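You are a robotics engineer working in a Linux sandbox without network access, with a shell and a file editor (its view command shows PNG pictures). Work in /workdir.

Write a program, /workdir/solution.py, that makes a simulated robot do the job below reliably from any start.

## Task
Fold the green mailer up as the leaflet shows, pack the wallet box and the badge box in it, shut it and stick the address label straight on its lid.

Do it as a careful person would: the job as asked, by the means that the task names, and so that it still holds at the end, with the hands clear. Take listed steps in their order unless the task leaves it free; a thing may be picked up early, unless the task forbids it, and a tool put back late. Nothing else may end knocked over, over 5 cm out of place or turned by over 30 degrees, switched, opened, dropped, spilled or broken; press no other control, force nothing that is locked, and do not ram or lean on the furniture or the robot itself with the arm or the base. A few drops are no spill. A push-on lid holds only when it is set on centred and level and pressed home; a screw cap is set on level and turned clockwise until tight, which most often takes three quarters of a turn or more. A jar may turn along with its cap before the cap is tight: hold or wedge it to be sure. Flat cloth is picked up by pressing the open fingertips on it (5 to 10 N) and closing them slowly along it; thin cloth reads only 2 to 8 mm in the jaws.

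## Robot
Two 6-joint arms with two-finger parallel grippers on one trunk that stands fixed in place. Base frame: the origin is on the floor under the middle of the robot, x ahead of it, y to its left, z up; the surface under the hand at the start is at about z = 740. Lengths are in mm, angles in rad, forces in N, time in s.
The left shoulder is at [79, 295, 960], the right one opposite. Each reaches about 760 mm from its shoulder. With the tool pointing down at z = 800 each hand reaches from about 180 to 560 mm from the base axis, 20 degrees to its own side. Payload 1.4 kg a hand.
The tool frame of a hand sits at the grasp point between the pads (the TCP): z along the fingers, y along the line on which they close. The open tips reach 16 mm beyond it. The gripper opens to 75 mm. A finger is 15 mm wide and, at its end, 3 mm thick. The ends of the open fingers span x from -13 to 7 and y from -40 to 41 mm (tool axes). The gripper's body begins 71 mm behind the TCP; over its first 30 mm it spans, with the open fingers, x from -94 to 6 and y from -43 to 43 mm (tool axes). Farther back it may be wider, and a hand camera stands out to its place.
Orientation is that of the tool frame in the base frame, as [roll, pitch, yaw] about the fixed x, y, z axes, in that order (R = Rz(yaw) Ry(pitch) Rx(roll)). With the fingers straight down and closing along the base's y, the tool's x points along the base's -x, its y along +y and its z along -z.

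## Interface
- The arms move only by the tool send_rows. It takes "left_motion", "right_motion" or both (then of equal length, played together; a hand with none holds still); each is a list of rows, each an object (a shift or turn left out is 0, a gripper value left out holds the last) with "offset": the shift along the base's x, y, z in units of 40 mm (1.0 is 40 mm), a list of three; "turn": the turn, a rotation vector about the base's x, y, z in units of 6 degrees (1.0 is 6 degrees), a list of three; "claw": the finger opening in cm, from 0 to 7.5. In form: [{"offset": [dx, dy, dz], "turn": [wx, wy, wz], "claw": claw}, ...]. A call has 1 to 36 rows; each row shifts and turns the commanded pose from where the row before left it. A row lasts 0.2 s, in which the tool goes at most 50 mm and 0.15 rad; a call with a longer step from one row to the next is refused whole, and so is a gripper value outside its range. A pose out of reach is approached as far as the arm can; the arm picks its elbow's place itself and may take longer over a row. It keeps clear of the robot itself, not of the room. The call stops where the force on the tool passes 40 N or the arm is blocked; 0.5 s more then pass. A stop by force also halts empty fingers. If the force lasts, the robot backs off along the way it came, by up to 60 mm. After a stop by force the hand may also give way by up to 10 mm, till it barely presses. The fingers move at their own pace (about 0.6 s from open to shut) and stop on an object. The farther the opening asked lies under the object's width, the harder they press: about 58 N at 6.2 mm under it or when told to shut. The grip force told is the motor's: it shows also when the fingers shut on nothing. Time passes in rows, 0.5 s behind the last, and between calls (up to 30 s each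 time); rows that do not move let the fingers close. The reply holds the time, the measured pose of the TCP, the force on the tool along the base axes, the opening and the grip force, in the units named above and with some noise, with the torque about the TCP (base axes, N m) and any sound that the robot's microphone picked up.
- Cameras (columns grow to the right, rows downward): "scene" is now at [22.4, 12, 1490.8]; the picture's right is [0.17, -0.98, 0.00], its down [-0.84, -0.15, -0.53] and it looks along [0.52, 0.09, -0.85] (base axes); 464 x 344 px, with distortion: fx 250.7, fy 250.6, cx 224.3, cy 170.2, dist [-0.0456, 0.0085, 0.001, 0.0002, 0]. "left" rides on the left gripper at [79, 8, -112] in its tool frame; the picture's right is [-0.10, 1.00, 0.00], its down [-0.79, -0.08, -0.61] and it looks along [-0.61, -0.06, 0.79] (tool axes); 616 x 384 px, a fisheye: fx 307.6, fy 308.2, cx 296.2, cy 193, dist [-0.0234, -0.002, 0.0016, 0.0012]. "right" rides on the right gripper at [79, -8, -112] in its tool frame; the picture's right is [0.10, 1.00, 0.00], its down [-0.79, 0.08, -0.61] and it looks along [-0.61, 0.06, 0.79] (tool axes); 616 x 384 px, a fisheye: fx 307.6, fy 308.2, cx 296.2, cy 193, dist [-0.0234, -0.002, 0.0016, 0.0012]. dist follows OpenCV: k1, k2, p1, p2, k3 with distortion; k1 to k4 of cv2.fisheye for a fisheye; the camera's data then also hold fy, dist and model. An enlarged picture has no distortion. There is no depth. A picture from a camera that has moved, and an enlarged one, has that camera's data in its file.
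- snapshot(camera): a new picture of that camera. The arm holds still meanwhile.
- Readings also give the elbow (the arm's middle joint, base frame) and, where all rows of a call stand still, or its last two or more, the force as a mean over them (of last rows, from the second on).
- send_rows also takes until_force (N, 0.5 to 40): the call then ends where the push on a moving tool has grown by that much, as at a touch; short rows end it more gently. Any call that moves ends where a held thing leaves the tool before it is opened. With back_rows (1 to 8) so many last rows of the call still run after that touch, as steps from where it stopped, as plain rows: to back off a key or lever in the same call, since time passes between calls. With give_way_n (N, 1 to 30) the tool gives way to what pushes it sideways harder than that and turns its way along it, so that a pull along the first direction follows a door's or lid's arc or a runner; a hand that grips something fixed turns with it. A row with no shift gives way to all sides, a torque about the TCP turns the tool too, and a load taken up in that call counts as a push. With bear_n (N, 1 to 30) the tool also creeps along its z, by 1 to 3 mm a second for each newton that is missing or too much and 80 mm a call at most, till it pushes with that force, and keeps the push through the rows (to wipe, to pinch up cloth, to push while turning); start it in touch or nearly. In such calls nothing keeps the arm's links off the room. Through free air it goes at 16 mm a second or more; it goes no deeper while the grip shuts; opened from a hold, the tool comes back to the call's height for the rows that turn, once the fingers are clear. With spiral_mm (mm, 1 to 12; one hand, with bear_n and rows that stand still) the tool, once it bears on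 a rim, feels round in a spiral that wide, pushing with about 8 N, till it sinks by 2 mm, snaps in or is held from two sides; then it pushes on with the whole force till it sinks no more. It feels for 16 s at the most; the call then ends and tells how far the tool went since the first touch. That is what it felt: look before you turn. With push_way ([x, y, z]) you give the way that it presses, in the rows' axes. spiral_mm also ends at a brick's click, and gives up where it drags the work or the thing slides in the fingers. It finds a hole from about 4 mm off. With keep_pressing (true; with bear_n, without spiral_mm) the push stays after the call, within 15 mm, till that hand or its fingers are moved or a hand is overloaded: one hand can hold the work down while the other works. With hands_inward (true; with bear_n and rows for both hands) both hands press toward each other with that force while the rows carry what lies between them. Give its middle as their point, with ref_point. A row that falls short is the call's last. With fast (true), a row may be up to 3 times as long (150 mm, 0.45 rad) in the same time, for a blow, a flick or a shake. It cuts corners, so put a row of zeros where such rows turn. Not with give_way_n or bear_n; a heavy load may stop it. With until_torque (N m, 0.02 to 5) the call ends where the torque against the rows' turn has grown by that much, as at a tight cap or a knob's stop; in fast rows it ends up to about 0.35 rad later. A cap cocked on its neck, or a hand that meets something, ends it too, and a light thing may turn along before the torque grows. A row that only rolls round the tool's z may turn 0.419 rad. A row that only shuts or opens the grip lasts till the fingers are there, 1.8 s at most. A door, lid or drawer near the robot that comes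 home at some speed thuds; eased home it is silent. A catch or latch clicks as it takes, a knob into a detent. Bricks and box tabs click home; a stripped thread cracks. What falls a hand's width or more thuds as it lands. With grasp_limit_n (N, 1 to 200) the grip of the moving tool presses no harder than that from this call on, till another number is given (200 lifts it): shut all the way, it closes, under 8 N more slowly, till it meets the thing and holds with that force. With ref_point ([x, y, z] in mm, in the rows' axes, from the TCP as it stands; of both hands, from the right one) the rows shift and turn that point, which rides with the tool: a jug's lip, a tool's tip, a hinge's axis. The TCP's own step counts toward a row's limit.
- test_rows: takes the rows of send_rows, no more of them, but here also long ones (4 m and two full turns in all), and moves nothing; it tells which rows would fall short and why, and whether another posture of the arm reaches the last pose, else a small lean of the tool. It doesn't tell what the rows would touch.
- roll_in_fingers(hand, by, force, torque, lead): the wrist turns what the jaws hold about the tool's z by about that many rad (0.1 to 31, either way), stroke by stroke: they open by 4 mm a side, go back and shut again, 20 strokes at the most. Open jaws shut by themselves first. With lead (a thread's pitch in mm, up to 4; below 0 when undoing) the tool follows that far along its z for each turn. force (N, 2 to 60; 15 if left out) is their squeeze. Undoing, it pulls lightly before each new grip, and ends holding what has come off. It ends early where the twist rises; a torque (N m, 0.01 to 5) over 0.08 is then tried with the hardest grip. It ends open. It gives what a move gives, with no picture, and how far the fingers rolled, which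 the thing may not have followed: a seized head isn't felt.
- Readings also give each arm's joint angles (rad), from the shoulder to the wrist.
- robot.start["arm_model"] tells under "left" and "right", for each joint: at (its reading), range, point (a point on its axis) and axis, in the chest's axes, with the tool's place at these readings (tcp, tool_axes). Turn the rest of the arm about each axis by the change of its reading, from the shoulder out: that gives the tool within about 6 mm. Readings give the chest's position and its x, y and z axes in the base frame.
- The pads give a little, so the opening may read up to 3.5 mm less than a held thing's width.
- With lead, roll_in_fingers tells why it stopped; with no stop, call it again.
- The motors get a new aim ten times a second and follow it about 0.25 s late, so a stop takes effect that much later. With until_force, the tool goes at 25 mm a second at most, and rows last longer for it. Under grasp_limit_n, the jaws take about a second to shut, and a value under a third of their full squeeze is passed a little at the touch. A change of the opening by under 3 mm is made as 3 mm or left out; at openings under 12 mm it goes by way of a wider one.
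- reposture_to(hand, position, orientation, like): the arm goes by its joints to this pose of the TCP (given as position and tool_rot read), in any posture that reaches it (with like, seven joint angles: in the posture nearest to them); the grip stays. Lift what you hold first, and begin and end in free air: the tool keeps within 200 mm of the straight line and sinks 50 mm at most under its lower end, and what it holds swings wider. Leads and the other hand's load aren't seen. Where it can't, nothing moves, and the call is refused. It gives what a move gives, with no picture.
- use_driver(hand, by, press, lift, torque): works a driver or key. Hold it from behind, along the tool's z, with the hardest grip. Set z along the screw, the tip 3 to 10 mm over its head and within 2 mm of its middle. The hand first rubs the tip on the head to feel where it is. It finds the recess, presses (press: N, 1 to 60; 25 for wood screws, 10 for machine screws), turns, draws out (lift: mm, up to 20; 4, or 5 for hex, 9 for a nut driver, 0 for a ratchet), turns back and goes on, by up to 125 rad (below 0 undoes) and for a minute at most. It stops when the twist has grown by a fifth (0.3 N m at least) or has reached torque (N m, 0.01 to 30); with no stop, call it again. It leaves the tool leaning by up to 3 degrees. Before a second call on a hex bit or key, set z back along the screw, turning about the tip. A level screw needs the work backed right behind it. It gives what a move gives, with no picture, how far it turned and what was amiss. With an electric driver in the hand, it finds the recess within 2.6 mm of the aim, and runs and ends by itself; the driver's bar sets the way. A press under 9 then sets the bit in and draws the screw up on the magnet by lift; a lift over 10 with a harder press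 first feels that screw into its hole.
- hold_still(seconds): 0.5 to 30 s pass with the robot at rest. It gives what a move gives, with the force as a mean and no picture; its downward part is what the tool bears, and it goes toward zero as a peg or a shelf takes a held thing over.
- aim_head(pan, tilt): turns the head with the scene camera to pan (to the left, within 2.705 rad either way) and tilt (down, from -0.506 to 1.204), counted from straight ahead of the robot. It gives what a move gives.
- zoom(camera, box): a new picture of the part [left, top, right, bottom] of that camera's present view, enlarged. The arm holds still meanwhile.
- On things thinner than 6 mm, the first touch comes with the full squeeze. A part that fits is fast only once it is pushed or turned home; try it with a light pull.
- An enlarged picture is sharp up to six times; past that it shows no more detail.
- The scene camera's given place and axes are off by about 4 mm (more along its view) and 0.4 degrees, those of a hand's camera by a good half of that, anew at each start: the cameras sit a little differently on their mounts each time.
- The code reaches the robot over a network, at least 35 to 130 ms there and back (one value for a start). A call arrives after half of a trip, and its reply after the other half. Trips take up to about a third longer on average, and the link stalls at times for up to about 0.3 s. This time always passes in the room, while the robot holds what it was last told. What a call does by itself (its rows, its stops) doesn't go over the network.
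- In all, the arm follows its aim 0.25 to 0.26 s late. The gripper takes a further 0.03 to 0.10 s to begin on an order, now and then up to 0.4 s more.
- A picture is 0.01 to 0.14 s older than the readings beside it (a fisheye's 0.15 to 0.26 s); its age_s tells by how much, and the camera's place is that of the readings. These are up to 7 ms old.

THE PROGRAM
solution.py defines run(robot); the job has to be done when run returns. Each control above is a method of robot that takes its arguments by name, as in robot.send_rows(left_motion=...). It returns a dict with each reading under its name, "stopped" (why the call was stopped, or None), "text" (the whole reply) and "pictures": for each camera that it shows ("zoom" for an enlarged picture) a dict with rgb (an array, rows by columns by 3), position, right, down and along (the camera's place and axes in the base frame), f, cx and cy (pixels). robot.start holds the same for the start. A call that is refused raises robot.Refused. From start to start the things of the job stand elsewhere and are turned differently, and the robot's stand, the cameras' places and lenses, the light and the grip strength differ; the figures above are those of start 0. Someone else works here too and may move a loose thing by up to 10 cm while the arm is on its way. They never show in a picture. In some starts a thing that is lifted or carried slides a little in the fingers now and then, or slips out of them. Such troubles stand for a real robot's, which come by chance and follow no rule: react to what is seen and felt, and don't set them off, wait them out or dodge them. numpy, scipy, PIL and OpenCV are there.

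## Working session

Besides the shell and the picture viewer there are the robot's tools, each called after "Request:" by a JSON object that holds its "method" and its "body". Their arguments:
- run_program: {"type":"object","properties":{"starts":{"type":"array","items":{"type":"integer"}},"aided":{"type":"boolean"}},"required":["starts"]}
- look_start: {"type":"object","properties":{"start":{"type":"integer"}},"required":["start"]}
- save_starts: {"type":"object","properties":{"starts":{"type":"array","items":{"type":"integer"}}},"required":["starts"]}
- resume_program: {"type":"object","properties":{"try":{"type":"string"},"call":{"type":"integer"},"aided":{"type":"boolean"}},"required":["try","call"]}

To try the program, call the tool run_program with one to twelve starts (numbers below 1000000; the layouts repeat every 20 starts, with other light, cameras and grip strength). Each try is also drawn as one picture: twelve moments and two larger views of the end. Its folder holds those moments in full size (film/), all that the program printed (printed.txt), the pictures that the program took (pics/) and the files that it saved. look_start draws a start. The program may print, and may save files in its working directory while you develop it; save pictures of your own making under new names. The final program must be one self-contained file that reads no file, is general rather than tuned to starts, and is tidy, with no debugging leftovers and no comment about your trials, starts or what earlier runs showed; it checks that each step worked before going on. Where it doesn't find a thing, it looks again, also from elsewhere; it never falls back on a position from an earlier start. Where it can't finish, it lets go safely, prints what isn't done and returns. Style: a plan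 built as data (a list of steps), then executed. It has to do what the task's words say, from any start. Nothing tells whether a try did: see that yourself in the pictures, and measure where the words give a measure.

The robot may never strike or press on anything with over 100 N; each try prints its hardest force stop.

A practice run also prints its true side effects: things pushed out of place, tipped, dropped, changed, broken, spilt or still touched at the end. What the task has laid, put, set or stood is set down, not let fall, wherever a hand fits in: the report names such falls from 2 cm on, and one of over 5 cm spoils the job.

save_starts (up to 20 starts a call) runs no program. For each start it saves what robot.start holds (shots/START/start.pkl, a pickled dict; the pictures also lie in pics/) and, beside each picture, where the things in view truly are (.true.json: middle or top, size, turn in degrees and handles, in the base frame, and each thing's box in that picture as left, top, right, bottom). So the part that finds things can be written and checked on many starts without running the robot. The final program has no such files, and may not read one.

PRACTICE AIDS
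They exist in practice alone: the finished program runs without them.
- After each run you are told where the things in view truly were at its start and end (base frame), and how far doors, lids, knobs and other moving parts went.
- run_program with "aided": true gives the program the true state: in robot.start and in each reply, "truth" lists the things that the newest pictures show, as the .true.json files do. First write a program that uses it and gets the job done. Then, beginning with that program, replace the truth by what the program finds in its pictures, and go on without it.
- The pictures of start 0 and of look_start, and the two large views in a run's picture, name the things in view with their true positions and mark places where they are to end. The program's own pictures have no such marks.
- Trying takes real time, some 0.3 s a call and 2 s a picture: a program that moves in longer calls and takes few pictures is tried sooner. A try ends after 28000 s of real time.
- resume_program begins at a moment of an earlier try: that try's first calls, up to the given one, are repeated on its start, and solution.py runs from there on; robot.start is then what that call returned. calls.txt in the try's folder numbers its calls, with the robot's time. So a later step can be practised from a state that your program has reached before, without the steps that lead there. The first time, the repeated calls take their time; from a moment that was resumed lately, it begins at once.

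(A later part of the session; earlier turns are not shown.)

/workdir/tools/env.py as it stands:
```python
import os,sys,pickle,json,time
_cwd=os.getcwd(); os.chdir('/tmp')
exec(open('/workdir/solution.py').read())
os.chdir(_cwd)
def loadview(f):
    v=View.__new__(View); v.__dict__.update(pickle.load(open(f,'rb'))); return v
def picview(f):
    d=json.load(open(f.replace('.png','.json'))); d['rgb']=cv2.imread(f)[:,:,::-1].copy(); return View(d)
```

```bash
cd /workdir; cat dev/e_fold.py
```

```text
# ---------------------------------------------------------------- folding

def need(score, what):
    if score < ENOUGH:
        raise Trouble(f"there is no room to {what}")


def reach_of(panel):
    """How far a panel reaches from its crease."""
    _, outline, at, out = PANELS[panel]
    return ((outline - at[:2]) @ out[:2]).max()


class Straddle:
    """The jaws set across a crease. Places are given outward from the crease and above the table."""

    def __init__(self, mailer, panel, station, lean, face):
        _, _, at, out = PANELS[panel]
        along = np.cross(out, UP)
        self.rot = mailer.place[:3, :3] @ turn(out, lean) @ pointing(face=face * along)
        self.foot, self.out = carry(mailer.place, at * (1, 1, 0) + station * np.abs(along)), mailer.way(out)
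        self.inner, self.reach = -np.sign(self.rot[:, 1] @ self.out), reach_of(panel)

    def tool(self, outward, height, roll, width):
        """The pose with the inner fingertip at a place and the hand rolled inward by so many degrees."""
        rot = turn(np.cross(self.out, UP), roll) @ self.rot
        place = self.foot + outward * self.out + (height + 5.5 * abs(rot[2, 0])) * UP
        return holding(rot, TIP + (0, self.inner * width / 2, 0), place)


def straddles(hands, side, panel, stations, path, shapes=None, touched=(*PANELS, "table"), other=None):
    """The ways to set the jaws across a crease, each with its ease, the best first."""
    ways = [Straddle(hands.mailer, panel, station, lean, face)
            for station in stations for lean in range(-50, 51, 10) for face in (1, -1)]
    tools, widths = np.array([[mark.tool for mark in path(way)] for way in ways]), [m.claw for m in path(ways[0])]
    scores = hands.rate(side, tools, widths, shapes, touched, other)
    merit = np.minimum(scores, 1.1) + [-0.6 * way.rot[2, 2] for way in ways]
    return [(merit[i], scores[i], side, ways[i]) for i in np.argsort(-merit)]


def best_straddle(hands, sides, panel, stations, path):
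    def merit(option):
        merit, _, side, way = option
        return merit + 2 * min(strongest(hands.arms[side], path(way)[1].tool) / 22, 1)

    _, score, side, way = max((option for side in sides for option in straddles(hands, side, panel, stations, path)[:12]), key=merit)
    need(score, f"get under the {panel}")
    hands.draw_back(OTHER[side])
    return side, way


BEHIND = 9


def crease_path(way, roll=30):
    return [Mark(way.tool(-BEHIND, CARD + up, r, 70), 70) for up, r in ((30, 0), (0, -3), (0, roll / 2), (0, roll), (30, roll))]


def crease(hands, side, way, roll=30):
    """Press behind the crease with one fingertip, feel for the panel's edge with the other and roll it up."""
    rig, arm = hands.rig, hands.arms[side]
    bear = -min(20, strongest(arm, way.tool(-BEHIND, CARD, 0, 75))) * UP - 3 * way.out

    def set_at(tilt, width, claw=None, rows=1, force=bear):
        return Mark(way.tool(-BEHIND, CARD, tilt, width), claw, force, rows)

    above = way.tool(-BEHIND, CARD + 8, 1, 75)
    hands.travel(side, raised(above, 20), claw=75)
    rig.move({side: [above]}, step=8)
    rig.settle(side, 2.5, 2)
    rig.move({side: [set_at(1, 75, rows=2, force=-3 * UP), set_at(1, 75, rows=4)]}, step=8)
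    catches = 0
    for tilt in np.arange(0, -8, -1.5):
        width = min(arm.width + 5, 75) if catches else 75
        rig.move({side: [set_at(tilt + 1.5, width, width, 2), set_at(tilt, width, rows=2),
                         set_at(tilt, way.reach + 8, way.reach - 6, 8)]}, grasp_limit_n=6)
        catches = catches + 1 if arm.width > way.reach - 3 else 0
        if catches == 2:
            break
    else:
        raise Trouble("the fingertip doesn't find the edge of the card")
    width = arm.width
    if width > way.reach + 7:
        width = way.reach + 5
        rig.move({side: [set_at(tilt, width, width, 6, -3 * UP), set_at(tilt, width, rows=4)]}, grasp_limit_n=7)
    rig.move({side: [set_at(tilt + 2, width, 0, 3), set_at(8, width, rows=6)]
              + [set_at(r, width) for r in np.linspace(14, roll, 4)]}, step=8, grasp_limit_n=6)
    rig.wait(7)
    rig.move({side: [Mark(arm.aim, 75, -12 * UP), set_at(roll, 75, rows=2, force=0 * UP)]
              + [way.tool(-BEHIND, CARD + 7, r, 75) for r in np.linspace(roll, 0, 4)]}, step=15)


def lift_edge(hands, panel, stations, roll=30):
    """Bend a flat panel up far enough for a finger to get under it."""
    side, way = best_straddle(hands, SIDES, panel, stations, lambda way: crease_path(way, roll))
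    crease(hands, side, way, roll)
    hands.rig.move({side: [way.tool(-BEHIND, 45, 0, 75)]})
    hands.mailer = hands.mailer.folded({panel: 0.5 * roll})


def push(hands, side, stages, spots, what, seconds=9, back=1, width=0):
    """One hand holds the base down while the other pushes through the stages, waits, and goes part of the way back."""
    holder, shapes = OTHER[side], [stage.mailer for stage in stages]
    tools, score = hands.lay_out(side, stages)
    hold, room = hands.find_hold(holder, spots, shapes, filling(hands.arms[side], tools), width)
    if room < 0.8:
        hold, room = hands.find_hold(holder, spots, shapes, np.array([[*stage.tip, 25] for stage in stages]), width)
        tools, score = hands.lay_out(side, stages, filling(hands.arms[holder], hold.tool, width))
    need(min(score, room), what)
    hold_down(hands, holder, hold)
    hands.travel(side, tools[0])
    hands.rig.move({side: [Mark(tool, force=1.5 * stage.way) for tool, stage in zip(tools[1:-back], stages[1:])]}, step=9)
    hands.rig.wait(seconds)
    hands.rig.move({side: list(tools[-back:])}, step=15)
    hands.mailer = stages[-1].mailer


def on_panel(mailer, angles, panel, x, y, off=0.0, **more):
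    """The stage in which the fingertips push on a panel's outer face, or stand off from it."""
    shape = mailer.folded(angles)
    return Stage(shape.at(panel, x, y, -off), shape.way(UP, panel), shape, **more)


def hold_down(hands, side, hold):
    """Press the mailer down with a hand, unless it does so there already."""
    arm = hands.arms[side]
    pressing = np.linalg.norm(arm.wanted) > 5
    if not pressing or np.linalg.norm(gap(arm.aim, hold.tool)) > 0.01:
        if pressing:
            hands.let_go(side)
        if ease(arm, raised(hold.tool, 25)[None], hold.claw, [], other=hands.filled(OTHER[side]))[0] < 1:
            hands.draw_back(OTHER[side])
        hands.press(side, hold)


# For each wall: the tab by which it is swung, where that is pinched, the slants to try, and the push per 100 degrees.
SWINGS = {"back wall": ("wing", (96, 168), np.arange(-15, 46, 7.5), 2.4),
          "front wall": ("front ear", (98, -84), -np.arange(15, 61, 7.5), 2.4)}


def plan_swing(hands, side, wall, end):
    """The best way in which a hand goes to a tab, swings the wall over to an angle and back, and leaves."""
    m, way = hands.mailer, WAY[side]
    tab, (x, y), slants, _ = SWINGS[wall]
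    tab, start, fingers = f"{side} {tab}", max(m.angles[wall], 5), turn(UP, way * slants) @ (-way, 0, 0)
    grasps = np.concatenate([hand((way * x, y, CARD / 2), fingers, face * np.cross(fingers, UP)) for face in (1, -1)])
    shapes = [m.folded({wall: a, "lid": 0, tab: 0}) for a in np.r_[np.linspace(start, end, 8), 0.8 * end, 0.6 * end]]
    bends = [(first, middle, last) for first in ((20, 30, 40) if start < 30 else m.angles[tab] + np.array([0, 10, 20]))
             for middle in (0, -10) + (10,) * (wall == "back wall") for last in (-10, -20, -30)]
    swings = np.concatenate([
        np.stack([shape.folded({tab: np.interp(shape.angles[wall], (start, 88, 142), bend)}).frames[tab] @ grasps
                  for shape in shapes], 1) for bend in bends])
    rots, spot = swings[:, :1, :3, :3], m.at(tab, way * x, y)
    lowest = spot[2] - np.abs(rots[..., 2, :2]) @ (5.5, 20.5)
    astride = holding(rots, TIP, spot + np.maximum(TABLE + 3 - lowest, 0)[..., None] * UP)
    outside = pose(-38 * unit(rots[..., 2] * (1, 1, 0))) @ astride
    paths = np.concatenate([raised(outside, 25), outside, astride, swings, swings[:, -1:] @ pose((0, 0, -55))], 1)
    scores = np.minimum(hands.rate(side, paths[:, :2], 36), hands.rate(
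        side, paths[:, 1:], [36, 36] + [0] * 10 + [30], [m, m, *shapes, shapes[-1]], (tab, PANELS[tab][0])))
    best = (np.minimum(scores, 1.1) - np.linspace(0, 0.05, len(scores))).argmax()
    return scores[best], paths[best], shapes


def swing_wall(hands, side, wall):
    """Pinch a tab and swing its wall over as far as the arm can, so that it springs back to nearly upright."""
    for end in (142, 125, 105, 80):
        score, path, shapes = plan_swing(hands, side, wall, end)
        if score > 0.45:
            break
    hold, room = hands.find_hold(OTHER[side], on_side_wall(-WAY[side]), shapes, filling(hands.arms[side], path), 66)
    need(min(score, room), f"swing the {wall} to {end}")
    hold_down(hands, OTHER[side], hold)
    hands.travel(side, path[0], claw=36)
    lifts = [Mark(tool, force=(0.5 + SWINGS[wall][3] * shape.angles[wall] / 100) * shape.way(UP, wall))
             for tool, shape in zip(path[4:-3], shapes[1:])]
    hands.rig.move({side: [path[1], path[2], Mark(path[3], 0, rows=5), *lifts]}, step=9, grasp_limit_n=45)
    hands.rig.wait(10)
    hands.rig.move({side: [*path[-3:-1], Mark(path[-2], 30, rows=3), path[-1]]}, step=12)
    hands.mailer = shapes[-1]


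def on_side_wall(way):
    return [(way * x, y) for x, y in ((165, 0), (175, 0), (187, 0))]


def fold_ear(hands, side, end):
    m, ear, way, sign = hands.mailer, f"{side} {end} ear", WAY[side], -1 if end == "front" else 1
    start = m.angles[ear]
    steps = [(start, 18), (start, 2)] + [(a, 0) for a in (30, 60, 85, 105, 125) if a > start + 10] + [(105, 4), (75, 18)]
    reached = np.maximum.accumulate([a for a, _ in steps])
    stages = [on_panel(m, {ear: a}, ear, way * 116, sign * np.interp(far, (30, 85, 125), (66, 70, 64)), off)
              for (a, off), far in zip(steps, reached)]
    spots = [(-way * x, y) for x in (25, 45, 5) for y in (0, -20, 20)]
    push(hands, side, stages, spots, f"fold the {ear}", back=2)


def bear_on_ears(hands, side):
    """Lay the open fingers on both ears of a side and draw them down and together, which stands the walls upright."""
    m, way, ears = hands.mailer, WAY[side], [f"{side} front ear", f"{side} back ear"]
    upright = {"front wall": 92, "back wall": 92} | {ear: max(m.angles[ear], 84) for ear in ears}
    shapes = [m.folded({name: m.angles[name] + (angle - m.angles[name]) * t for name, angle in upright.items()})
              for t in (0, 0, 0.5, 1)]
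    ends = np.array([[shape.at(ear, way * 115, y) for ear, y in zip(ears, (-99.8, 99.8))] for shape in shapes])
    widths = np.minimum(np.linalg.norm(ends[:, 1] - ends[:, 0], axis=1) - 4, 75)
    places = ends.mean(1) + np.outer((22, 0, 0, 0), UP)
    leans = [(45, 1, (-12, 0, 7.5)), (35, 1, (-7, 0, 13))] + [(lean, face, TIP) for lean in (0, 15) for face in (1, -1)]
    paths = np.array([holding(m.place[:3, :3] @ turn((0, 1, 0), way * lean) @ pointing(face=(-way * face, 0, 0)),
                              edge, places) for lean, face, edge in leans])
    scores = hands.rate(side, paths, widths, shapes, ears, hands.filled(OTHER[side]))
    best = (np.minimum(scores, 0.8) - np.linspace(0, 0.2, len(leans))).argmax()
    need(scores[best], "stand the walls up")
    hands.travel(side, paths[best, 0], widths[0])
    hands.rig.move({side: [Mark(tool, width, -force * UP, 4, True)
                           for tool, width, force in zip(paths[best, 1:], widths[1:], (8, 11, 13))]}, step=6, grasp_limit_n=30)
    hands.mailer = shapes[-1]


# The way of the jaws that close a side. Each mark holds the inner fingertip's place (outward from the outer wall's
# crease and above the table), the hand's tilt, the opening, and the push downward and inward.
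WALL_UNDER = [(140, 16, 50, 0, 0, 0), (127, 7, 50, 0, 0, 0), (108, 7, 50, 0, 0, 0), (104, 20, 50, 0, 0, 0),
              (97, 39, 50, 0, 0, 0), (77, 66, 48, 20, 0, 0), (43, 87, 46, 52, 0, 0)]
WALL_BEHIND = [(35, 125, 44, 75, 0, 0), (25, 102, 44, 75, 0, 0)]
WALL_OVER = [(0, 93, 44, 72, 0, 0), (-35, 82, 37, 64, 1, 0), (-42, 70, 29, 58, 3, 0)]
WALL_ROLL = [(-14, 70, 38, 20, 3, 2), (-12.5, 64, 35, 17, 8, 3), (-12.5, 59, 32, 16.5, 10, 4)]
# The tab has to ride up over the floor before it drops into its slot.
WALL_DOWN = [(-22, 52, 22, 25, 3, 2), (-33, 38, 10, 35, 2, 1), (-33, 22, 0, 35, 4, 0), (-31, 13, 0, 33, 3, 0),
             (-22, 15, 0, 24, 0, 0), (-14, 19, 0, 16, -1, 0), (-8.5, 22, 0, 0, -1, 0)]
WALL_HOME = [(-8.5, 16, 0, 0, 4, 0), (-8.5, 13, 0, 0, 7, 0), (-18, 13, 0, 28, 2, 0), (-18, 13, 0, 28, 0, 0),
             (-18, 90, 0, 28, 0, 0)]


def wall_marks(way, path):
    return [Mark(way.tool(x, z, -tilt, width or 10), width, -down * UP - inward * way.out, 1 + 2 * bool(down), bool(width))
            for x, z, tilt, width, down, inward in path]


def side_walls(side):
    return [f"{side} {name}" for name in ("outer wall", "wall top", "inner wall")]


def tuck_ears(hands, side):
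    """Push both ears of a side far in with the open fingers, or they would jam the rising wall."""
    m, way, ears = hands.mailer, WAY[side], [f"{side} front ear", f"{side} back ear"]
    start = min(m.angles[ear] for ear in ears)
    moments = [(start, start - 25, 30), (start, start - 15, 0), (90, 90, 0), (115, 115, 0), (140, 140, 0), (90, 80, 0), (85, 70, 30)]
    shapes = [m.folded(dict.fromkeys(ears, angle)) for angle, _, _ in moments]
    ends = np.array([[m.folded({ear: angle}).at(ear, way * 114, y, -4) + height * UP for ear, y in zip(ears, (-72, 72))]
                     for _, angle, height in moments])
    widths = np.linalg.norm(ends[:, 1] - ends[:, 0], axis=1).clip(30, 55) - 2
    paths = np.array([holding(m.place[:3, :3] @ turn((1, 0, 0), slant) @ turn((0, 1, 0), way * lean)
                              @ pointing(face=(way * face, 0, 0)), TIP, ends.mean(1))
                      for slant in (0, 6) for lean, face in ((46, 1), (40, 1), (35, -1), (45, -1), (25, -1))])
    scores = hands.rate(side, paths, widths, shapes, ears, hands.filled(OTHER[side]))
    best = (np.minimum(scores, 0.8) - np.linspace(0, 0.1, len(paths))).argmax()
    need(scores[best], f"push the {side} ears in")
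    marks = [Mark(tool, width, m.way((-way * push, 0, 0)), gradual=True)
             for tool, width, push in zip(paths[best], widths, (0, 0, 1, 2, 3, 0, 0))]
    hands.travel(side, marks[0].tool, widths[0])
    hands.rig.move({side: marks[1:5]}, step=8, grasp_limit_n=25)
    hands.rig.wait(9)
    hands.rig.move({side: marks[5:]}, step=8)
    hands.mailer = shapes[-1]


def bear_on_side(hands, side, force, other=None):
    """Bear on the top of a closed side wall, with the sloping edge of the fingers if there is room."""
    m, way = hands.mailer, WAY[side]
    leans = [(45, 1, (-12, 0, 7.5)), (35, 1, (-7, 0, 13))] + [(lean, face, TIP) for lean in (15, 0) for face in (1, -1)]
    tools = np.array([holding(m.place[:3, :3] @ turn(UP, yaw) @ turn((0, 1, 0), way * lean)
                              @ pointing(face=(-way * face, 0, 0)), edge, m.at("base", way * 78, 0, 62))
                      for lean, face, edge in leans for yaw in (0, -25, 25)])
    touched = (*side_walls(side), f"{side} front ear", f"{side} back ear")
    scores = hands.rate(side, np.stack([raised(tools, 25), tools], 1), 0, touched=touched, other=other)
    best = (np.minimum(scores, 0.8) - np.linspace(0, 0.2, len(scores))).argmax()
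    need(scores[best], f"bear on the {side} side")
    hands.draw_back(OTHER[side])
    hands.press(side, Mark(tools[best], 0), force)


def close_side(hands, side):
    """Raise a side wall, roll it over the ears and squeeze it till its tab catches in the floor."""
    m, rig, holder, walls = hands.mailer, hands.rig, OTHER[side], side_walls(side)
    start = WALL_UNDER if m.angles[walls[0]] < 15 else WALL_BEHIND
    shut, whole = m.folded(dict.fromkeys(walls, 90)), start + WALL_OVER + WALL_ROLL + WALL_DOWN + WALL_HOME
    touched = (*walls, f"{side} front ear", f"{side} back ear", "table", "base")
    spots = [(-WAY[side] * x, y) for x in (25, 10, 40, 55) for y in (0, -20, 20)]
    shapes, options = [m] * len(start) + [shut] * (len(whole) - len(start)), []
    second = m.angles[f"{holder} outer wall"] > 80
    for _, score, _, way in straddles(hands, side, walls[0], (0, -10, 10), lambda way: wall_marks(way, whole), shapes, touched)[:6]:
        filled = np.vstack([filling(hands.arms[side], *mark[:2]) for mark in wall_marks(way, whole[len(start) - 1:])])
        hold, room = (None, 1) if second else hands.find_hold(holder, spots, [m], filled)
        options.append((min(score, room, 0.9), -len(options), way, hold, filled))
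        if options[-1][0] >= 0.9:
            break
    score, _, way, hold, filled = max(options, key=lambda option: option[:2])
    need(score, f"close the {side} side")
    first, *rest = wall_marks(way, start + WALL_OVER)
    hands.draw_back(side)
    if second:
        bear_on_side(hands, holder, 17, filled)
        if start is WALL_UNDER:
            tuck_ears(hands, side)
    else:
        hands.press(holder, hold)
    hands.travel(side, first.tool, first.claw)
    rig.move({side: rest}, step=8, slips=3, grasp_limit_n=25)
    if not second:
        hands.mailer = m.folded(dict(zip(walls, (90, 40, 45))))
        hands.let_go(holder)
        bear_on_ears(hands, holder)
    rig.move({side: wall_marks(way, WALL_ROLL)}, step=5, slips=3)
    hands.mailer = hands.mailer.folded(dict.fromkeys(walls, 90))
    rig.wait(4)
    rig.move({side: wall_marks(way, WALL_DOWN)}, step=5, slips=3, grasp_limit_n=45)
    rig.wait(5)
    rig.move({side: wall_marks(way, WALL_HOME)}, step=10, slips=3)


def press_side(hands, side):
    """Press a closed side down, which clicks its tab home and draws the front and back walls upright."""
    bear_on_side(hands, side, 13)
    drawn = side_walls(side) + ["front wall", "back wall", f"{side} front ear", f"{side} back ear"]
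    hands.mailer = hands.mailer.folded(dict.fromkeys(drawn, 89))


def drag(hands, goal):
    """Slide the mailer toward a pose with a fingertip of each hand on it."""
    start, rig = hands.mailer, hands.rig
    d = gap(start.place, goal)
    shapes = [start.moved(nudged(start.place, d * t)) for t in np.linspace(0, 1, 4)]
    rots, paths = ROTATIONS[ROTATIONS[:, 2, 2] < -0.7], {}
    for side in SIDES:
        options = np.concatenate([np.stack([hand_on(rots, shape.at("base", WAY[side] * x, y, CARD))
                                            for shape in shapes], 1) for x in (115, 60) for y in (-25, 25)])
        other = filling(hands.arms["left"], paths["left"]) if paths else None
        scores = hands.rate(side, options, 0, shapes, other=other)
        best = (np.minimum(scores, 1) - options[:, 0, 2, 2] - np.linspace(0, 0.2, len(scores))).argmax()
        need(scores[best], "slide the mailer")
        paths[side] = options[best]
    for side in SIDES:
        hands.press(side, Mark(paths[side][0], 0), 8)
    pulls = {side: 3.5 * unit(path[-1, :3, 3] - path[0, :3, 3] + 1e-6) - 8 * UP for side, path in paths.items()}
    rig.move({side: [Mark(tool, force=pulls[side], rows=2) for tool in path] for side, path in paths.items()}, step=8)
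    hands.mailer = shapes[-1]
    for side in SIDES:
        hands.let_go(side)
```

```bash
cd /workdir; cat dev/f_pack.py dev/x_dev.py dev/e32.py tools/b.sh tools/m.sh dry.py; cat dev/cal_dev.py
```

```text
# ---------------------------------------------------------------- packing

GOODS = {"wallet box": (85, 52, 18), "badge box": (80, 45, 17)}


def box_routes(start, stops, goal, tilt=0):
    """Poses of a box on its way through some stops to a goal, where it is tilted, for each way round that it can turn."""
    places = np.array([start[:3, 3], *stops, goal[:3, 3]])
    lengths = np.linalg.norm(np.diff(places, axis=0), axis=1)
    places = np.vstack([places[:1]] + [np.linspace(a, b, int(length / 45) + 2)[1:]
                                       for a, b, length in zip(places, places[1:], lengths)])
    gone = np.r_[0, np.linalg.norm(np.diff(places[:, :2], axis=0), axis=1).cumsum()]
    shares = np.minimum(gone / max(gone[-1] - 150, gone[-1] / 2, 1), 1)
    least = wrap(yaw_of(goal) - yaw_of(start), 180)
    return [pose(places, turn(goal[:3, 0], shares * tilt) @ turn(UP, yaw_of(start) + shares * by))
            for by in (least, least - 180 * np.sign(least))]


def plan_carry(hands, name, routes):
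    """The ease of the best grasp and route for a box, the tool's poses along it, and the route."""
    width = GOODS[name][1]
    rots = np.concatenate([turn((0, 1, 0), face * np.arange(-30, 51, 10)) @ pointing(face=(face, 0, 0)) for face in (1, -1)])
    grasps = hand_on(rots, (0, 0, 5) + 6 * rots[:, :, 2] * (1, 1, 0))
    options = []
    for route in routes:
        paths = route @ grasps[:, None]
        scores = hands.rate("left", np.concatenate([raised(paths[:, :1], 30), paths], 1),
                            [75, 75] + [width + 4] * (len(route) - 1), touched=(name, "front wall", "back wall", "lid"))
        merits = np.minimum(scores, 0.8) - 0.2 * rots[:, 2, 2] - 0.01 * len(options)
        options.append((merits.max(), scores[merits.argmax()], paths[merits.argmax()], route))
    return max(options, key=lambda option: option[0])[1:]


def carry_box(hands, name, path, route):
    """Take a box across its width, carry it low and set it down."""
    rig, arm, width = hands.rig, hands.arms["left"], GOODS[name][1]
    hands.travel("left", raised(path[0], 30), 75)
    rig.settle("left", 3, 2)
    rig.move({"left": [path[0], Mark(path[0], 0, rows=7)]}, step=10, grasp_limit_n=16)
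    if abs(arm.width - width) > 5:
        raise Trouble(f"the {name} isn't between the fingers")
    rig.move({"left": list(path[1:-2])}, step=16)
    rig.settle("left", 2, 2)
    if abs(arm.width - width) > 5:
        raise Trouble(f"the {name} slipped out")
    rig.move({"left": [path[-2], Mark(path[-1], force=-1.5 * UP), Mark(path[-1], width + 8, rows=4),
                       raised(path[-1], 20), path[-3]]}, step=8)
    hands.things[name] = block(name, flat(*route[-1, :2, 3], yaw_of(route[-1])), GOODS[name])


def pack(hands, name):
    """Lay a box in the middle of the mailer, on top of what is there."""
    m, start = hands.mailer, hands.things[name].frame
    stops = [start[:3, 3] + 28 * UP] + [m.at("base", *p) for p in ((-215, -20, 32), (-160, -20, 76), (0, -8, 76), (0, 5, 48))]
    score, path, route = plan_carry(hands, name, box_routes(start, stops, m.place @ pose((0, 13, hands.floor + 7)), 13))
    need(score, f"pack the {name}")
    carry_box(hands, name, path, route)
    hands.floor += GOODS[name][2]
    del hands.things[name]


# ---------------------------------------------------------------- shutting

def pinch_lid(hands, side, shapes, other):
    """Hold the upright lid by reaching over its flat wing."""
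    way = WAY[side]
    fingers = turn(UP, way * np.arange(-10, 61, 10)) @ (-way, 0, 0)
    grasps = np.concatenate([hand((way * 59, y, CARD / 2), fingers, face * np.cross(fingers, UP))
                             for face in (1, -1) for y in (145, 160, 172)])
    paths = np.stack([shapes[0].frames["lid"] @ grasps @ pose((0, 0, -d)) for d in (95, 45, 0, 0)], 1)
    scores = hands.rate(side, paths, [36, 36, 36, 3], shapes[:1] * 3 + [shapes[-4]], ("lid", f"{side} wing"), other)
    need(scores.max(), "hold the lid")
    outside, _, grasp, _ = paths[scores.argmax()]
    hands.travel(side, outside, 36)
    hands.rig.move({side: [grasp, Mark(grasp, 0, rows=5), Mark(grasp, force=-6 * UP, rows=4)]}, step=12, grasp_limit_n=50)
    return [Mark(grasp, rows=3), Mark(grasp, 36, rows=4), outside]


# The front fingertip's way round the crease of a wing or the flap: outward and forward of the crease, the opening,
# the fold's angle and the push for each 100 mm of crease.
TAB_IN = [(37, 10, 10, 20, 2.4), (33, 20, 20, 37, 2.8), (25, 29, 32, 55, 2.6), (14, 35, 42, 73, 2.2), (0, 36, 46, 93, 2),
          (-20, 33, 43, 123, 1.8), (-38, 31, 39, 140, 1.5)]
TAB_OUT = [(-38, 27, 30, 150, 0), (-38, 65, 72, 100, 0), (30, 65, 72, 90, 0)]


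def fold_tab(hands, side, tab):
    """Funnel a wing or the flap between the jaws, one finger behind the lid, and squeeze it toward the lid."""
    m, rig, holder = hands.mailer.folded({"lid": min(hands.mailer.angles["lid"], 6)}), hands.rig, OTHER[side]
    _, _, at, out = PANELS[tab]
    start, along, length = m.angles[tab], np.cross(out, UP), 1.5 if tab == "flap" else 0.9
    first = [(*(turn(UP, start) @ (r, -off, 0))[:2], 10, start, 0) for r, off in ((60, 30), (38, 14))]
    moments = np.array(first + [moment for moment in TAB_IN if moment[3] > start + 8] + TAB_OUT)
    shapes, widths = [m.folded({tab: angle}) for angle in moments[:, 3]], moments[:, 2]
    places = carry(m.frames["lid"], at + (WAY[side] * 15 * (tab == "flap"), 0, 0) + moments[:, :2] @ (out, UP))
    fingers = turn(UP, np.arange(-45, 46, 7.5)) @ -out
    rots = m.frames["lid"][:3, :3] @ np.concatenate([turn(along, slant) @ pointing(fingers, face * np.cross(fingers, UP))
                                                     for slant in (0, -12, 12) for face in (1, -1)])
    forward = rots[:, None, :, 1] * np.sign(rots[:, None, :, 1] @ m.way(UP, "lid"))[..., None]
    paths = holding(rots[:, None], TIP, places - forward * widths[:, None] / 2)
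    scores = hands.rate(side, paths, widths, shapes, (tab, "lid"))
    best = (np.minimum(scores, 1.1) - np.linspace(0, 0.15, len(scores))).argmax()
    need(scores[best], f"fold the {tab}")
    filled = filling(hands.arms[side], paths[best], 45)
    hands.draw_back(side)
    if tab == "flap":
        leave = pinch_lid(hands, holder, shapes, filled)
    else:
        hold, room = hands.find_hold(holder, [(0, 2), (-20, 2), (20, 2)], shapes, filled)
        need(room, "hold the mailer down")
        hands.press(holder, hold, 11)
        leave = [Mark(hold.tool, rows=2), raised(hold.tool, 25)]
    marks = [Mark(tool, width, shape.way(UP, tab) * push * length, gradual=True)
             for tool, width, shape, push in zip(paths[best], widths, shapes, moments[:, 4])]
    hands.travel(side, marks[0].tool, widths[0])
    rig.follow({side: marks[1:-3]}, slips=2, grasp_limit_n=15)
    rig.move({side: [marks[-3]._replace(rows=4)]}, slips=2)
    rig.wait(12)
    rig.move({side: [marks[-2]._replace(rows=5), marks[-1]]}, step=10, slips=2)
    hands.mailer = shapes[-1]
    hands.draw_back(side)
    rig.move({holder: leave}, step=15)


def tuck_flap(hands, side):
    """One hand lowers the lid while the other holds the flap in, so that it passes inside the front wall."""
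    m, way, lowerer, rig = hands.mailer, WAY[side], OTHER[side], hands.rig
    start, rest = m.angles["lid"], m.angles["flap"]
    lids = [(start, 20), (start, 3)] + [(a, 0) for a in (20, 35) if a > start + 5] + [(48, 0)]
    tucks = [(48, rest, 38, 22), (48, rest, 38, 3), (48, 105, 38, 0), (48, 118, 38, 0), (58, 118, 38, 0), (68, 116, 27, 0),
             (78, 100, 12, 10), (82, 92, 0, 25)]
    downs = [on_panel(m, {"lid": a}, "lid", -way * 25, 165, off) for a, off in lids + [(a, 0) for a, _, _, _ in tucks]]
    ins = [on_panel(m, {"lid": a, "flap": b}, "flap", -way * 5, 210.5 + d, off) for a, b, d, off in tucks]
    pushes, score = hands.lay_out(side, ins, np.array([[*stage.tip, 25] for stage in downs[len(lids):]]))
    presses, room = hands.lay_out(lowerer, downs, filling(hands.arms[side], pushes))
    need(min(score, room), "tuck the flap in")
    hands.draw_back(side)
    hands.travel(lowerer, presses[0])
    marks = [Mark(tool, force=stage.way * stage.mailer.angles["lid"] / 40) for tool, stage in zip(presses, downs)]
    rig.follow({lowerer: marks[1:len(lids)]})
    hands.mailer = ins[0].mailer
    hands.travel(side, pushes[0])
    rig.follow({lowerer: marks[len(lids) + 1:], side: [
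        Mark(tool, force=stage.way * max(stage.mailer.angles["flap"] - rest - 3, 0) / 16) for tool, stage in zip(pushes[1:], ins[1:])]})
    hands.mailer = ins[-1].mailer
    hands.draw_back(side)

FINE=[False]
_move=Rig.move
def _logged(rig,paths,step=30.0,slips=0,**o):
    o['slips']=slips
    fr=sys._getframe(1); tag=fr.f_code.co_name
    n=len(next(iter(paths.values())))
    groups=[{s:p[i:i+1] for s,p in paths.items()} for i in range(n)] if FINE[0] and tag not in('travel','press','let_go') else [paths]
    for g in groups:
        try: _move(rig,g,step,**o)
        finally:
            for s in g:
                if tag not in('travel','let_go','press') or np.linalg.norm(rig.arms[s].miss())>9: brief(rig,s,tag)
Rig.move=_logged
_last=['']
def brief(rig,side,tag):
    a=rig.arms[side]; F=inv(HANDS[0].mailer.place) if HANDS else np.eye(4); R=F[:3,:3]; I=lambda v:','.join(str(int(round(x))) for x in v)
    now=set(re.sub(r'\.\d','',rig.robot.angles()).replace(', ',',').replace('] ',']').split()); d=' '.join(sorted(now-set(_last[0]))); _last[0]=now
    log(rig.robot.calls,tag[:5],side[0],I(carry(F,a.tip())),'m'+I(R@a.miss()),'f'+I(R@a.push()),f'w{a.width:.0f}',d)
import re
HANDS=[]
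_need=need
def need(score,what):
    log('  need',what,round(float(score),2),'cpu',round(time.process_time(),1)); _need(score,what)
TN={n:n for n in PANELS}|{'flap':'tuck flap','left wing':'left lid wing','right wing':'right lid wing'}
short=lambda n:''.join(w[0] for w in n.split()).upper()
def seen(h,pic=None,unsure=()):
    R=h.rig.robot; c0=R.calls; t0=time.process_time()
    if not hasattr(h.rig,'scene'): h.rig.scene=h.rig.look('scene')
    z=h.look(unsure); t=R.truth
    tr={n:t[TN[n]]['now'] for n in PANELS if 'now' in t.get(TN[n],{}) and t[TN[n]]['call']>c0}
    m=t.get('green mailer',{})
    log('SEEN',' '.join(f"{short(n)}={a:.0f}"+(f"({tr[n]:.0f})" if n in tr and abs(tr[n]-a)>3 else '' if n in tr else '?') for n,a in h.mailer.angles.items() if abs(a)>4 or abs(tr.get(n,0))>4),h.mailer.place[:2,3].round(),round(yaw_of(h.mailer.place)),m.get('centre'),m.get('yaw'),f'{time.process_time()-t0:.0f}s')
    if pic: z.mailer=(h.mailer.place,h.mailer.angles); keep(z,pic)
def until(h,name,panel,least,f,*a,tries=3,also=(),**k):
    for i in range(tries):
        if h.mailer.angles[panel]>=least: return
        step(h,name+str(i),f,*a,unsure=(panel,)+also,**k)
    if h.mailer.angles[panel]<least: raise SystemExit
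def store(h,name): save(name,rig=h.rig,hands=h)
def resume(robot,path):
    d=restore(robot,path); rig=d['rig']
    for s,a in rig.arms.items():
        if not hasattr(a,'wanted'):
            j=a.chain(np.zeros(6))[1]; a.shoulder=np.r_[j[0,:2],j[1,2]]; a.wanted=np.zeros(3); a.claw=a.width
    for s,a in rig.arms.items(): a.adrift=getattr(a,'adrift',False); a.posture=list(robot.start[s+'_joint angles'])
    h=d.get('hands') or Hands(rig,Mailer(d['blank'])); HANDS[:]=[h]
    h.floor=getattr(h,'floor',CARD)
    h.things={n:Solid(s.name,s.frame,s.outline,s.low,s.high) for n,s in h.things.items()}; h.mailer=Mailer(h.mailer.place,h.mailer.angles)
    return h
def true_things(h):
    t=h.rig.robot.truth
    for n in ('wallet box','badge box','label feeder'):
        if n in t: x=t[n]; h.things[n]=block(n,flat(*x['centre'][:2],x['yaw']),x['size'])
def step(h,name,f,*a,fine=False,unsure=(),**k):
    FINE[0]=fine; log('==',name)
    try: f(h,*a,**k)
    except Trouble as e: log('TROUBLE',e)
    FINE[0]=False
    h.clear(); seen(h,name,unsure); store(h,name)
def shot(h,name,side=None,pts=None):
    m=h.mailer; pts=carry(m.place,[(-110,-70,0),(-110,70,90),(110,70,0),(110,-70,90)] if pts is None else pts)
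    keep(h.rig.zoom('scene',h.rig.scene,pts),name+'_s'); log('  shot',name,h.rig.robot.angles())
    if side: keep(h.rig.look(side),name+'_h')
def variant():
    import fcntl
    with open('/workdir/dev/variant.txt','r+') as f:
        fcntl.flock(f,fcntl.LOCK_EX); w=f.read().split(); f.seek(0); f.truncate(); f.write(' '.join(w[1:] or w))
    log('VARIANT',w[0]); return w[0]
def run(robot):
  try:
    h=resume(robot,'075_start14/b')
    until(h,'flap','flap',80,fold_tab,'right','flap',tries=1,fine=True,also=('lid',))
    for s in SIDES: until(h,'w'+s[0],s+' wing',84,fold_tab,s,s+' wing',tries=1,fine=True,also=('lid',))
    step(h,'tuck',tuck_flap,'right',fine=True,unsure=('flap','lid'))
  except SystemExit: log('gave up')
#!/bin/bash
/workdir/tools/build.sh a_core.py b_blank.py c_model.py c_sight.py d_hands.py e_fold.py f_pack.py dbg.py cal_dev.py x_dev.py "$@"
#!/bin/bash
# newest log without the wall angles
/workdir/tools/l.sh | sed -e 's/ \(FW\|BW\|LBE\|LFE\|RFE\|RBE\|LOW\|ROW\|LWT\|RWT\|LIW\|RIW\)=[-0-9()?]*//g' -e 's/follo //'
def park(side):
    s=1 if side=='left' else -1
    return hand((290,s*410,950))
def tour(arm, blank):
    """Poses from which the hand's camera sees the blank."""
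    out=[]
    middle=carry(blank,(0,40,0))
    base=np.degrees(np.arctan2(*(middle-arm.points[0])[1::-1]))
    for turn,steep,dist in ((0,62,270),(-70,55,230),(-35,85,240),(35,45,230),(80,70,230),(30,88,210),(0,45,200)):
        for shift in (0,40,80,120):
            a=np.radians(base+turn*arm.sign); e=np.radians(steep)
            look=np.array([np.cos(a)*np.cos(e),np.sin(a)*np.cos(e),-np.sin(e)])
            target=middle+unit((arm.points[0]-middle)*[1,1,0])*shift
            ee=e+np.radians(24)
            along=np.array([np.cos(a)*np.cos(ee),np.sin(a)*np.cos(ee),-np.sin(ee)])
            t=hand((0,0,0),along,(-np.cos(a)*np.sin(ee),-np.sin(a)*np.sin(ee),-np.cos(ee)))
            t[:3,3]+=target-look*dist-(t@arm.mount)[:3,3]
            t[2,3]+=max(0,TABLE+60-carry(t,TIP)[2])
            q,room=arm.solve(t)
            if room>0.15 and t[0,3]>220: out.append(t); break
    return out
def calibrate(robot):
    rig=Rig(Spy(robot)); t0=time.process_time()
    rig.move({s:[Mark(park(s),0)] for s in SIDES})
    rig.note(rig.robot.aim_head(pan=0.1,tilt=1.0))
    scene=rig.look('scene'); blank=spot_blank(scene); log(blank[:3,3],yaw_of(blank),rig.robot.angles(),time.process_time()-t0)
    close=rig.zoom('scene',scene,carry(blank,rim(OUTLINE)[0]))
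    cam,_=sight_blank(close,blank,2); blank=level(close.pose@inv(cam)); log(blank[:3,3],yaw_of(blank),(close.pose@inv(cam))[:3,2:])
    cal=Calibration(rig,blank)
    for side in SIDES:
        arm=rig.arms[side]
        for t in tour(arm,cal.blank):
            rig.move({side:[t]},step=40); arm.learn_friction(); state(rig,side,'tour')
            v=rig.look(side); before=v.pose; ok=cal.add(side,v)
            log(ok, 'innov',gap(before,cal.blank@cal.sightings[-1][3])*[1,1,1,57,57,57],'blank',cal.blank[:3,3],round(yaw_of(cal.blank),1),np.degrees(arm.errors[:6]),arm.errors[10:13],round(time.process_time()-t0,1))
        rig.move({side:[raised(arm.aim,40),park(side)]},step=40); state(rig,side,'park')
        log('lag',np.degrees(arm.lag))
    blank=cal.blank
    rig.scene_error=blank@cam@inv(close.pose)
    log('scene',gap(close.pose,blank@cam)*[1,1,1,57,57,57])
    save('cal',rig=rig,blank=blank)
    return rig,blankcat: dry.py: No such file or directory
```

```bash
cd /workdir; ls; ls tools; cat tools/dry.py 2>/dev/null || cat dev/dry.py; cat dev/dbg.py; cat tools/l.sh; cat dev/c_sight.py; ls runs/077_start14 runs/077_start14/* | head -80
```

```text
__pycache__
dev
pics
runs
shots
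solution.py
start0
tools
b.sh
build.sh
calfit.py
calgls.py
calmodel.py
dry.py
env.py
fric.py
geom.py
l.sh
m.sh
mont.py
rect.py
t3.py
tint.py
# dry run of the planners, no robot: python3 tools/dry.py 'code'
exec(open('/workdir/tools/env.py').read())
st=pickle.load(open(f'/workdir/shots/14/start.pkl','rb'))
class R:
    start=st; calls=0
    def angles(s): return ''
rig=Rig(R())
def fake(paths,step=30,**o):
    for s,p in paths.items():
        a=rig.arms[s]
        for m in p:
            m=m if isinstance(m,Mark) else Mark(m); a.aim=m.tool; a.wanted=np.array(m.force,float)
            if m.claw is not None: a.width=a.claw=max(m.claw,0)
rig.move=rig.follow=fake; rig.wait=lambda s:None
Arm.tool=lambda a:a.aim
Arm.learn_friction=lambda a:None
NEEDS=[]
def crease(*a): pass
def need_(): pass
Rig.settle=lambda *a,**k:None
def need(score,what): NEEDS.append((what,round(float(score),2)))
def H(x,y,yaw=-90,**ang):
    h=Hands(rig,Mailer(flat(x,y,yaw),{k.replace('_',' '):v for k,v in ang.items()}))
    for s,a in rig.arms.items(): a.aim=h.home(s); a.width=0; a.wanted=np.zeros(3)
    return h
def why(side,tool,width,solids,touched=(),other=None):
    a=rig.arms[side]; q,room=a.solve(tool); p=balls(a,tool,width); out=[(room/0.2,'J%d'%(np.minimum(q-a.limits[:,0],a.limits[:,1]-q).argmin()+1))]
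    for so in [TOP,*ROBOT,*solids]:
        c=WANTED>1.5; c[:FINGERS]&=so.name not in touched; c[-2:]&=so.name!='robot'
        g=np.where(c,(so.distance(p)-RADII)/(20 if so.name=='robot' else WANTED+1e-9),9); out.append((g.min(),f'{so.name}#{g.argmin()-FINGERS}'))
    if other is not None: out.append((((cdist(other[:,:3],p[COARSE])-other[:,3:]-SHY[COARSE]).min()-8)/16,'other'))
    z=tool[:3,2]
    return f'lean{np.degrees(np.arccos(-z[2])):.0f} az{np.degrees(np.arctan2(-z[0],z[1])):.0f} '+' '.join(f'{n}:{v:.2f}' for v,n in sorted(out)[:2])
VERB=[False]
_lay=Hands.lay_out
def lay(h,side,stages,other=None):
    t,s=_lay(h,side,stages,other)
    if VERB[0]:
        for i,(tool,g) in enumerate(zip(t,stages)): print('  ',i,why(side,tool,0,h.solids(g.mailer),g.touched,other),'fit',g.fit and g.fit(tool[None,:3,:3]).round(2))
    return t,s
Hands.lay_out=lay
_fh=Hands.find_hold
def fh(h,side,spots,shapes,other,width=0):
    T_,s=_fh(h,side,spots,shapes,other,width); t=T_.tool
    if VERB[0]: print('   hold',round(s,2),carry(inv(h.mailer.place)@t,TIP).round(),why(side,t,width,sum([h.solids(x) for x in shapes],[]),('base',),other))
    return T_,s
Hands.find_hold=fh
RATE=[False]
_rate=Hands.rate
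def rate(h,side,paths,widths,shapes=None,touched=(),other=None):
    sc=_rate(h,side,paths,widths,shapes,touched,other)
    if RATE[0]:
        b=sc.argmax(); print('  rate',side,b,np.round(sc,1).tolist() if len(sc)<17 else '')
        for i,w in enumerate(np.broadcast_to(widths,paths.shape[1])): print('    ',why(side,paths[b,i],w,h.solids(shapes and shapes[i]),touched,other))
    return sc
Hands.rate=rate
F=dict(front_wall=89,back_wall=89,**{f"{s}_{n}":89 for s in SIDES for n in ("front_ear","back_ear","outer_wall","wall_top","inner_wall")})
def G(p,**k):
    h=H(*p,**(F|k)); h.floor=38; return h
def T(f,h,*a,**k):
    NEEDS.clear(); t=time.time(); f(h,*a,**k)
    for s,b in rig.arms.items(): b.aim=h.home(s); b.width=0; b.wanted=np.zeros(3)
    return min(n[1] for n in NEEDS)
exec(sys.argv[1])


# ---------------------------------------------------------------- development only
import sys, pickle, time, traceback
np.set_printoptions(precision=1, suppress=True, linewidth=200)
LOG = open('log.txt', 'w', buffering=1)
def log(*a):
    print(*a, file=LOG)
class Spy:
    def __init__(s, robot, calls=0):
        s._r = robot; s.start = robot.start; s.Refused = robot.Refused; s.calls = calls; s.truth = {}; s.last = {}
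        s.eat(robot.start)
    def eat(s, r):
        for t in r.get('truth') or []: s.truth[t['name'].replace('green mailer ', '')] = dict(t, call=s.calls)
        s.last = r
    def __getattr__(s, name):
        f = getattr(s._r, name)
        def g(**kw):
            r = f(**kw); s.calls += 1; s.eat(r)
            extra = [l for l in r['text'].split('\n') if any(w in l for w in ('sound', 'heard', 'click', 'reach', 'stopped', 'thud', 'left the'))]
            if extra: log('   !', s.calls, extra)
            return r
        return g
    def angles(s):
        short = lambda n: ''.join(w[0] for w in n.split()).upper() if n != 'left outer wall' or True else n
        out = ' '.join(f"{short(n)}={t['now']:.1f}" for n, t in sorted(s.truth.items()) if 'now' in t and t['call'] == s.calls and abs(t['now']) > 0.3)
        m = s.truth.get('green mailer')
        return out + (f" M={m['centre']} {m['yaw']} t{m['tilt']}" if m else '')
def state(rig, side, tag='', frame=None):
    a = rig.arms[side]; F = np.eye(4) if frame is None else inv(frame); R = F[:3, :3]
    log(f'[{rig.robot.calls}]', tag, side[0], 'tip', carry(F, a.tip()), 'miss', R @ a.miss(), 'push', R @ a.push(), f'w{a.width:.0f}', rig.robot.angles())
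import types
_m = types.ModuleType('sol'); sys.modules['sol'] = _m
def _register():
    for k, v in list(globals().items()):
        if isinstance(v, type) and v.__module__ in (__name__, 'sol', 'builtins') and k not in ('Spy',) and not k.startswith('_'):
            try: v.__module__ = 'sol'; setattr(_m, k, v)
            except TypeError: pass
def save(name, **things):
    _register()
    rig = things['rig']; robot = rig.robot; rig.robot = None
    pickle.dump(dict(things, calls=robot.calls), open(name + '.pkl', 'wb')); rig.robot = robot
    log('saved', name, 'at call', robot.calls)
def restore(robot, path):
    _register()
    d = pickle.load(open('/workdir/runs/' + path + '.pkl', 'rb'))
    d['rig'].robot = Spy(robot, d['calls'])
    return d
def keep(view, name):
    cv2.imwrite(name + '.png', view.rgb[:, :, ::-1])
    pickle.dump({k: v for k, v in view.__dict__.items()}, open(name + '.view', 'wb'))
#!/bin/bash
# compact view of the newest run's log
d=$(ls -d /workdir/runs/* | tail -${N:-1} | head -1); echo $d
sed -e 's/  */ /g' -e 's/\[ /[/g' -e 's/\.0\b//g' $d/log.txt | grep -v "${V:-zzzz}" | cut -c1-${W:-200}; tail -${T:-4} $d/printed.txt | cut -c1-200


# ---------------------------------------------------------------- seeing how the mailer is folded

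HINGES = list(PANELS)[1:]


def panel_faces(name):
    """The faces of a panel, anticlockwise from outside, and whether each is green: cut edges are brown."""
    outline = PANELS[name][1]
    creases = [(at[:2], out[:2]) for other, (parent, _, at, out) in PANELS.items() if parent and name in (other, parent)]
    faces = [([(*p, CARD) for p in outline], 1), ([(*p, 0) for p in outline[::-1]], 1)]
    for a, b in zip(outline, np.roll(outline, -1, 0)):
        creased = any(abs((a - at) @ out) + abs((b - at) @ out) < 3 for at, out in creases)
        faces.append(([(*a, 0), (*b, 0), (*b, CARD), (*a, CARD)], int(creased)))
    return [(list(PANELS).index(name), corners + corners[-1:] * (8 - len(corners)), green) for corners, green in faces]


OWNERS, CORNERS, GREEN = map(np.array, zip(*[face for name in PANELS for face in panel_faces(name)]))


def ramp(value, low, high):
    return np.clip((value - low) / (high - low), 0, 1).astype(np.float32)


class Tints:
    """For each pixel, how surely it shows green card, something yellow, dark or white, or the wooden table."""

    def __init__(self, view):
        image = view.colours(0.5)
        total = image.sum(-1) + 15
        lead = (image[..., 1] - image[..., ::2].max(-1)) / total
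        full = np.median(lead[lead > 0.04]) if (lead > 0.04).any() else 0.12
        self.green = ramp(lead / max(full, 0.08), 0.1, 0.7)
        warm = (lead < 0.01) & (image[..., 0] - image[..., 2] > 0.045 * total) & (total > 200)
        ratio = (image + 5) / ((np.median(image[warm], 0) if warm.any() else np.array([180, 160, 125])) + 5)
        cool, light = np.log(ratio[..., 2] / ratio[..., 0]), ratio.mean(-1)
        self.yellow = ramp(-cool, 0.35, 0.65) * ramp(light, 0.25, 0.4)
        self.dark = ramp(light, 0.8, 0.45) * ramp(cool - np.minimum(light - 0.4, 0), 0.05, 0.2) * (1 - self.green)
        self.white = ramp(light, 0.7, 0.95) * ramp(cool, 0.12, 0.24) * (1 - self.green)
        self.wood = np.clip(1 - self.green - self.yellow - self.dark - self.white, 0, 1) * ramp(light, 0.25, 0.4)


def closed(mask, size):
    return cv2.morphologyEx(mask, cv2.MORPH_CLOSE, cv2.getStructuringElement(cv2.MORPH_ELLIPSE, (size, size)))


def opened(mask, size):
    return 1 - closed(1 - mask, size)


def draw(view, mailer):
    """Where an enlarged picture would show the mailer's green."""
    frames = inv(view.pose) @ np.array([mailer.frames[name] for name in PANELS])
    corners = carry(frames[OWNERS], CORNERS)
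    normals = np.cross(corners[:, 1] - corners[:, 0], corners[:, 2] - corners[:, 1])
    offsets = (normals * corners[:, 0]).sum(1)
    at = corners[..., :2] / corners[..., 2:] * view.focal + view.centre
    size = view.rgb.shape[1::-1]
    low, high = np.clip(at.min(1), 0, size).astype(int), np.clip(at.max(1) + 2, 0, size).astype(int)
    u, v = [((np.arange(n) - c) / f).astype(np.float32) for n, c, f in zip(size, view.centre, view.focal)]
    nearness, green = np.zeros((2, *size[::-1]), np.float32)
    for i in np.flatnonzero((offsets < 0) & (high > low).all(1)):
        (left, top), (right, bottom) = low[i], high[i]
        inside = np.zeros((bottom - top, right - left), np.uint8)
        cv2.fillConvexPoly(inside, np.round((at[i] - low[i]) * 16).astype(np.int32), 1, shift=4)
        a, b, c = (normals[i] / offsets[i]).tolist()
        near = np.minimum(a * u[left:right] + (b * v[top:bottom, None] + c), 1 / corners[i, :, 2].min(), dtype=np.float32)
        shown = (inside > 0) & (near > nearness[top:bottom, left:right])
        np.copyto(nearness[top:bottom, left:right], near, where=shown)
        np.copyto(green[top:bottom, left:right], GREEN[i], where=shown)
    return green


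class Fit:
    """Matches the mailer's model to an enlarged picture. A state is x, y, yaw and the angle of each crease."""

    STEPS = np.r_[0.6, 0.6, 0.25, [0.5 if name in ("back wall", "lid") else 1.0 for name in HINGES]]

    def __init__(self, view, expected, unsure):
        tints = Tints(view)
        others = closed(opened(np.clip(2 * (tints.yellow + tints.dark + tints.white), 0, 1), 5), 15)
        self.view, self.seen, self.bare = view, tints.green, 1 - cv2.dilate(others, np.ones((3, 3)))
        self.expected = self.state(expected)
        self.spread = np.r_[200, 200, 60, [50 if name in unsure else 4 for name in HINGES]]

    @staticmethod
    def state(mailer):
        return np.r_[mailer.place[:2, 3], yaw_of(mailer.place), [mailer.angles[name] for name in HINGES]]

    @staticmethod
    def mailer(state):
        return Mailer(flat(*state[:3]), dict(zip(HINGES, state[3:])))

    def misfit(self, state, blur):
        wrong = cv2.GaussianBlur((draw(self.view, self.mailer(state)) - self.seen) * self.bare, (0, 0), blur)
        every = max(1, int(blur))
        return wrong[::every, ::every].ravel() * every * 0.45

    def cost(self, state):
        wrong = self.misfit(state, 1.0)
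        return wrong @ wrong + 8 * np.log1p(((state - self.expected) / self.spread) ** 2 / 8).sum()

    def refine(self, state, free, blurs):
        state = state.copy()
        for blur in blurs:
            probes = np.diag(self.STEPS * blur)[free]
            jac = np.array([(self.misfit(state + d, blur) - self.misfit(state - d, blur)) / (2 * d.sum()) for d in probes])
            for _ in range(3):
                off = ((state - self.expected) / self.spread)[free]
                pull = 1 / (1 + off**2 / 8) / self.spread[free] ** 2
                change = np.linalg.solve(jac @ jac.T + np.diag(pull + 0.1 / probes.sum(1) ** 2),
                                         -jac @ self.misfit(state, blur) - pull * off * self.spread[free])
                state[free] += change
                state[3:] = state[3:].clip(-5, 145)
        return state

    def sweep(self, state, index):
        """The best state that differs from this one in a single crease."""
        angles = np.r_[state[index], np.arange(0, 125, 3.0)]
        return min((np.r_[state[:index], angle, state[index + 1:]] for angle in angles), key=self.cost)

    def best(self, guesses):
        place, every = np.arange(3), np.arange(len(self.expected))
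        unsure = [i for i in every[3:] if self.spread[i] > 10]
        state = min((self.refine(self.state(guess), place, (12, 6, 3)) for guess in guesses), key=self.cost)
        for swept in (unsure, unsure, every[3:]):
            for index in swept:
                state = self.sweep(state, index)
            state = min(state, self.refine(state, every, (3, 1.5)), key=self.cost)
        drawn = draw(self.view, self.mailer(state))
        wrong = cv2.GaussianBlur((drawn - self.seen) * self.bare, (0, 0), 1.5) * cv2.dilate(drawn, np.ones((13, 13)))
        return self.mailer(state), (wrong**2).sum() / ((drawn * self.bare).sum() + 1)
runs/077_start14/calls.txt
runs/077_start14/film.png
runs/077_start14/flap0.pkl
runs/077_start14/flap0.png
runs/077_start14/flap0.view
runs/077_start14/log.txt
runs/077_start14/printed.txt
runs/077_start14/solution.py
runs/077_start14/wl0.pkl
runs/077_start14/wl0.png
runs/077_start14/wl0.view
runs/077_start14/wr0.pkl
runs/077_start14/wr0.png
runs/077_start14/wr0.view

runs/077_start14:
calls.txt
film
film.png
flap0.pkl
flap0.png
flap0.view
log.txt
pics
printed.txt
solution.py
wl0.pkl
wl0.png
wl0.view
wr0.pkl
wr0.png
wr0.view

runs/077_start14/film:
00_1042s.png
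01_1042s.png
02_1097s.png
03_1097s.png
04_1097s.png
05_1156s.png
06_1156s.png
07_1217s.png
08_1217s.png
09_1217s.png
10_1268s.png
11_1268s.png

runs/077_start14/pics:
424_zoom.json
424_zoom.png
452_zoom.json
452_zoom.png
473_zoom.json
473_zoom.png
494_zoom.json
494_zoom.png
510_zoom.json
510_zoom.png
511_zoom.json
511_zoom.png
```

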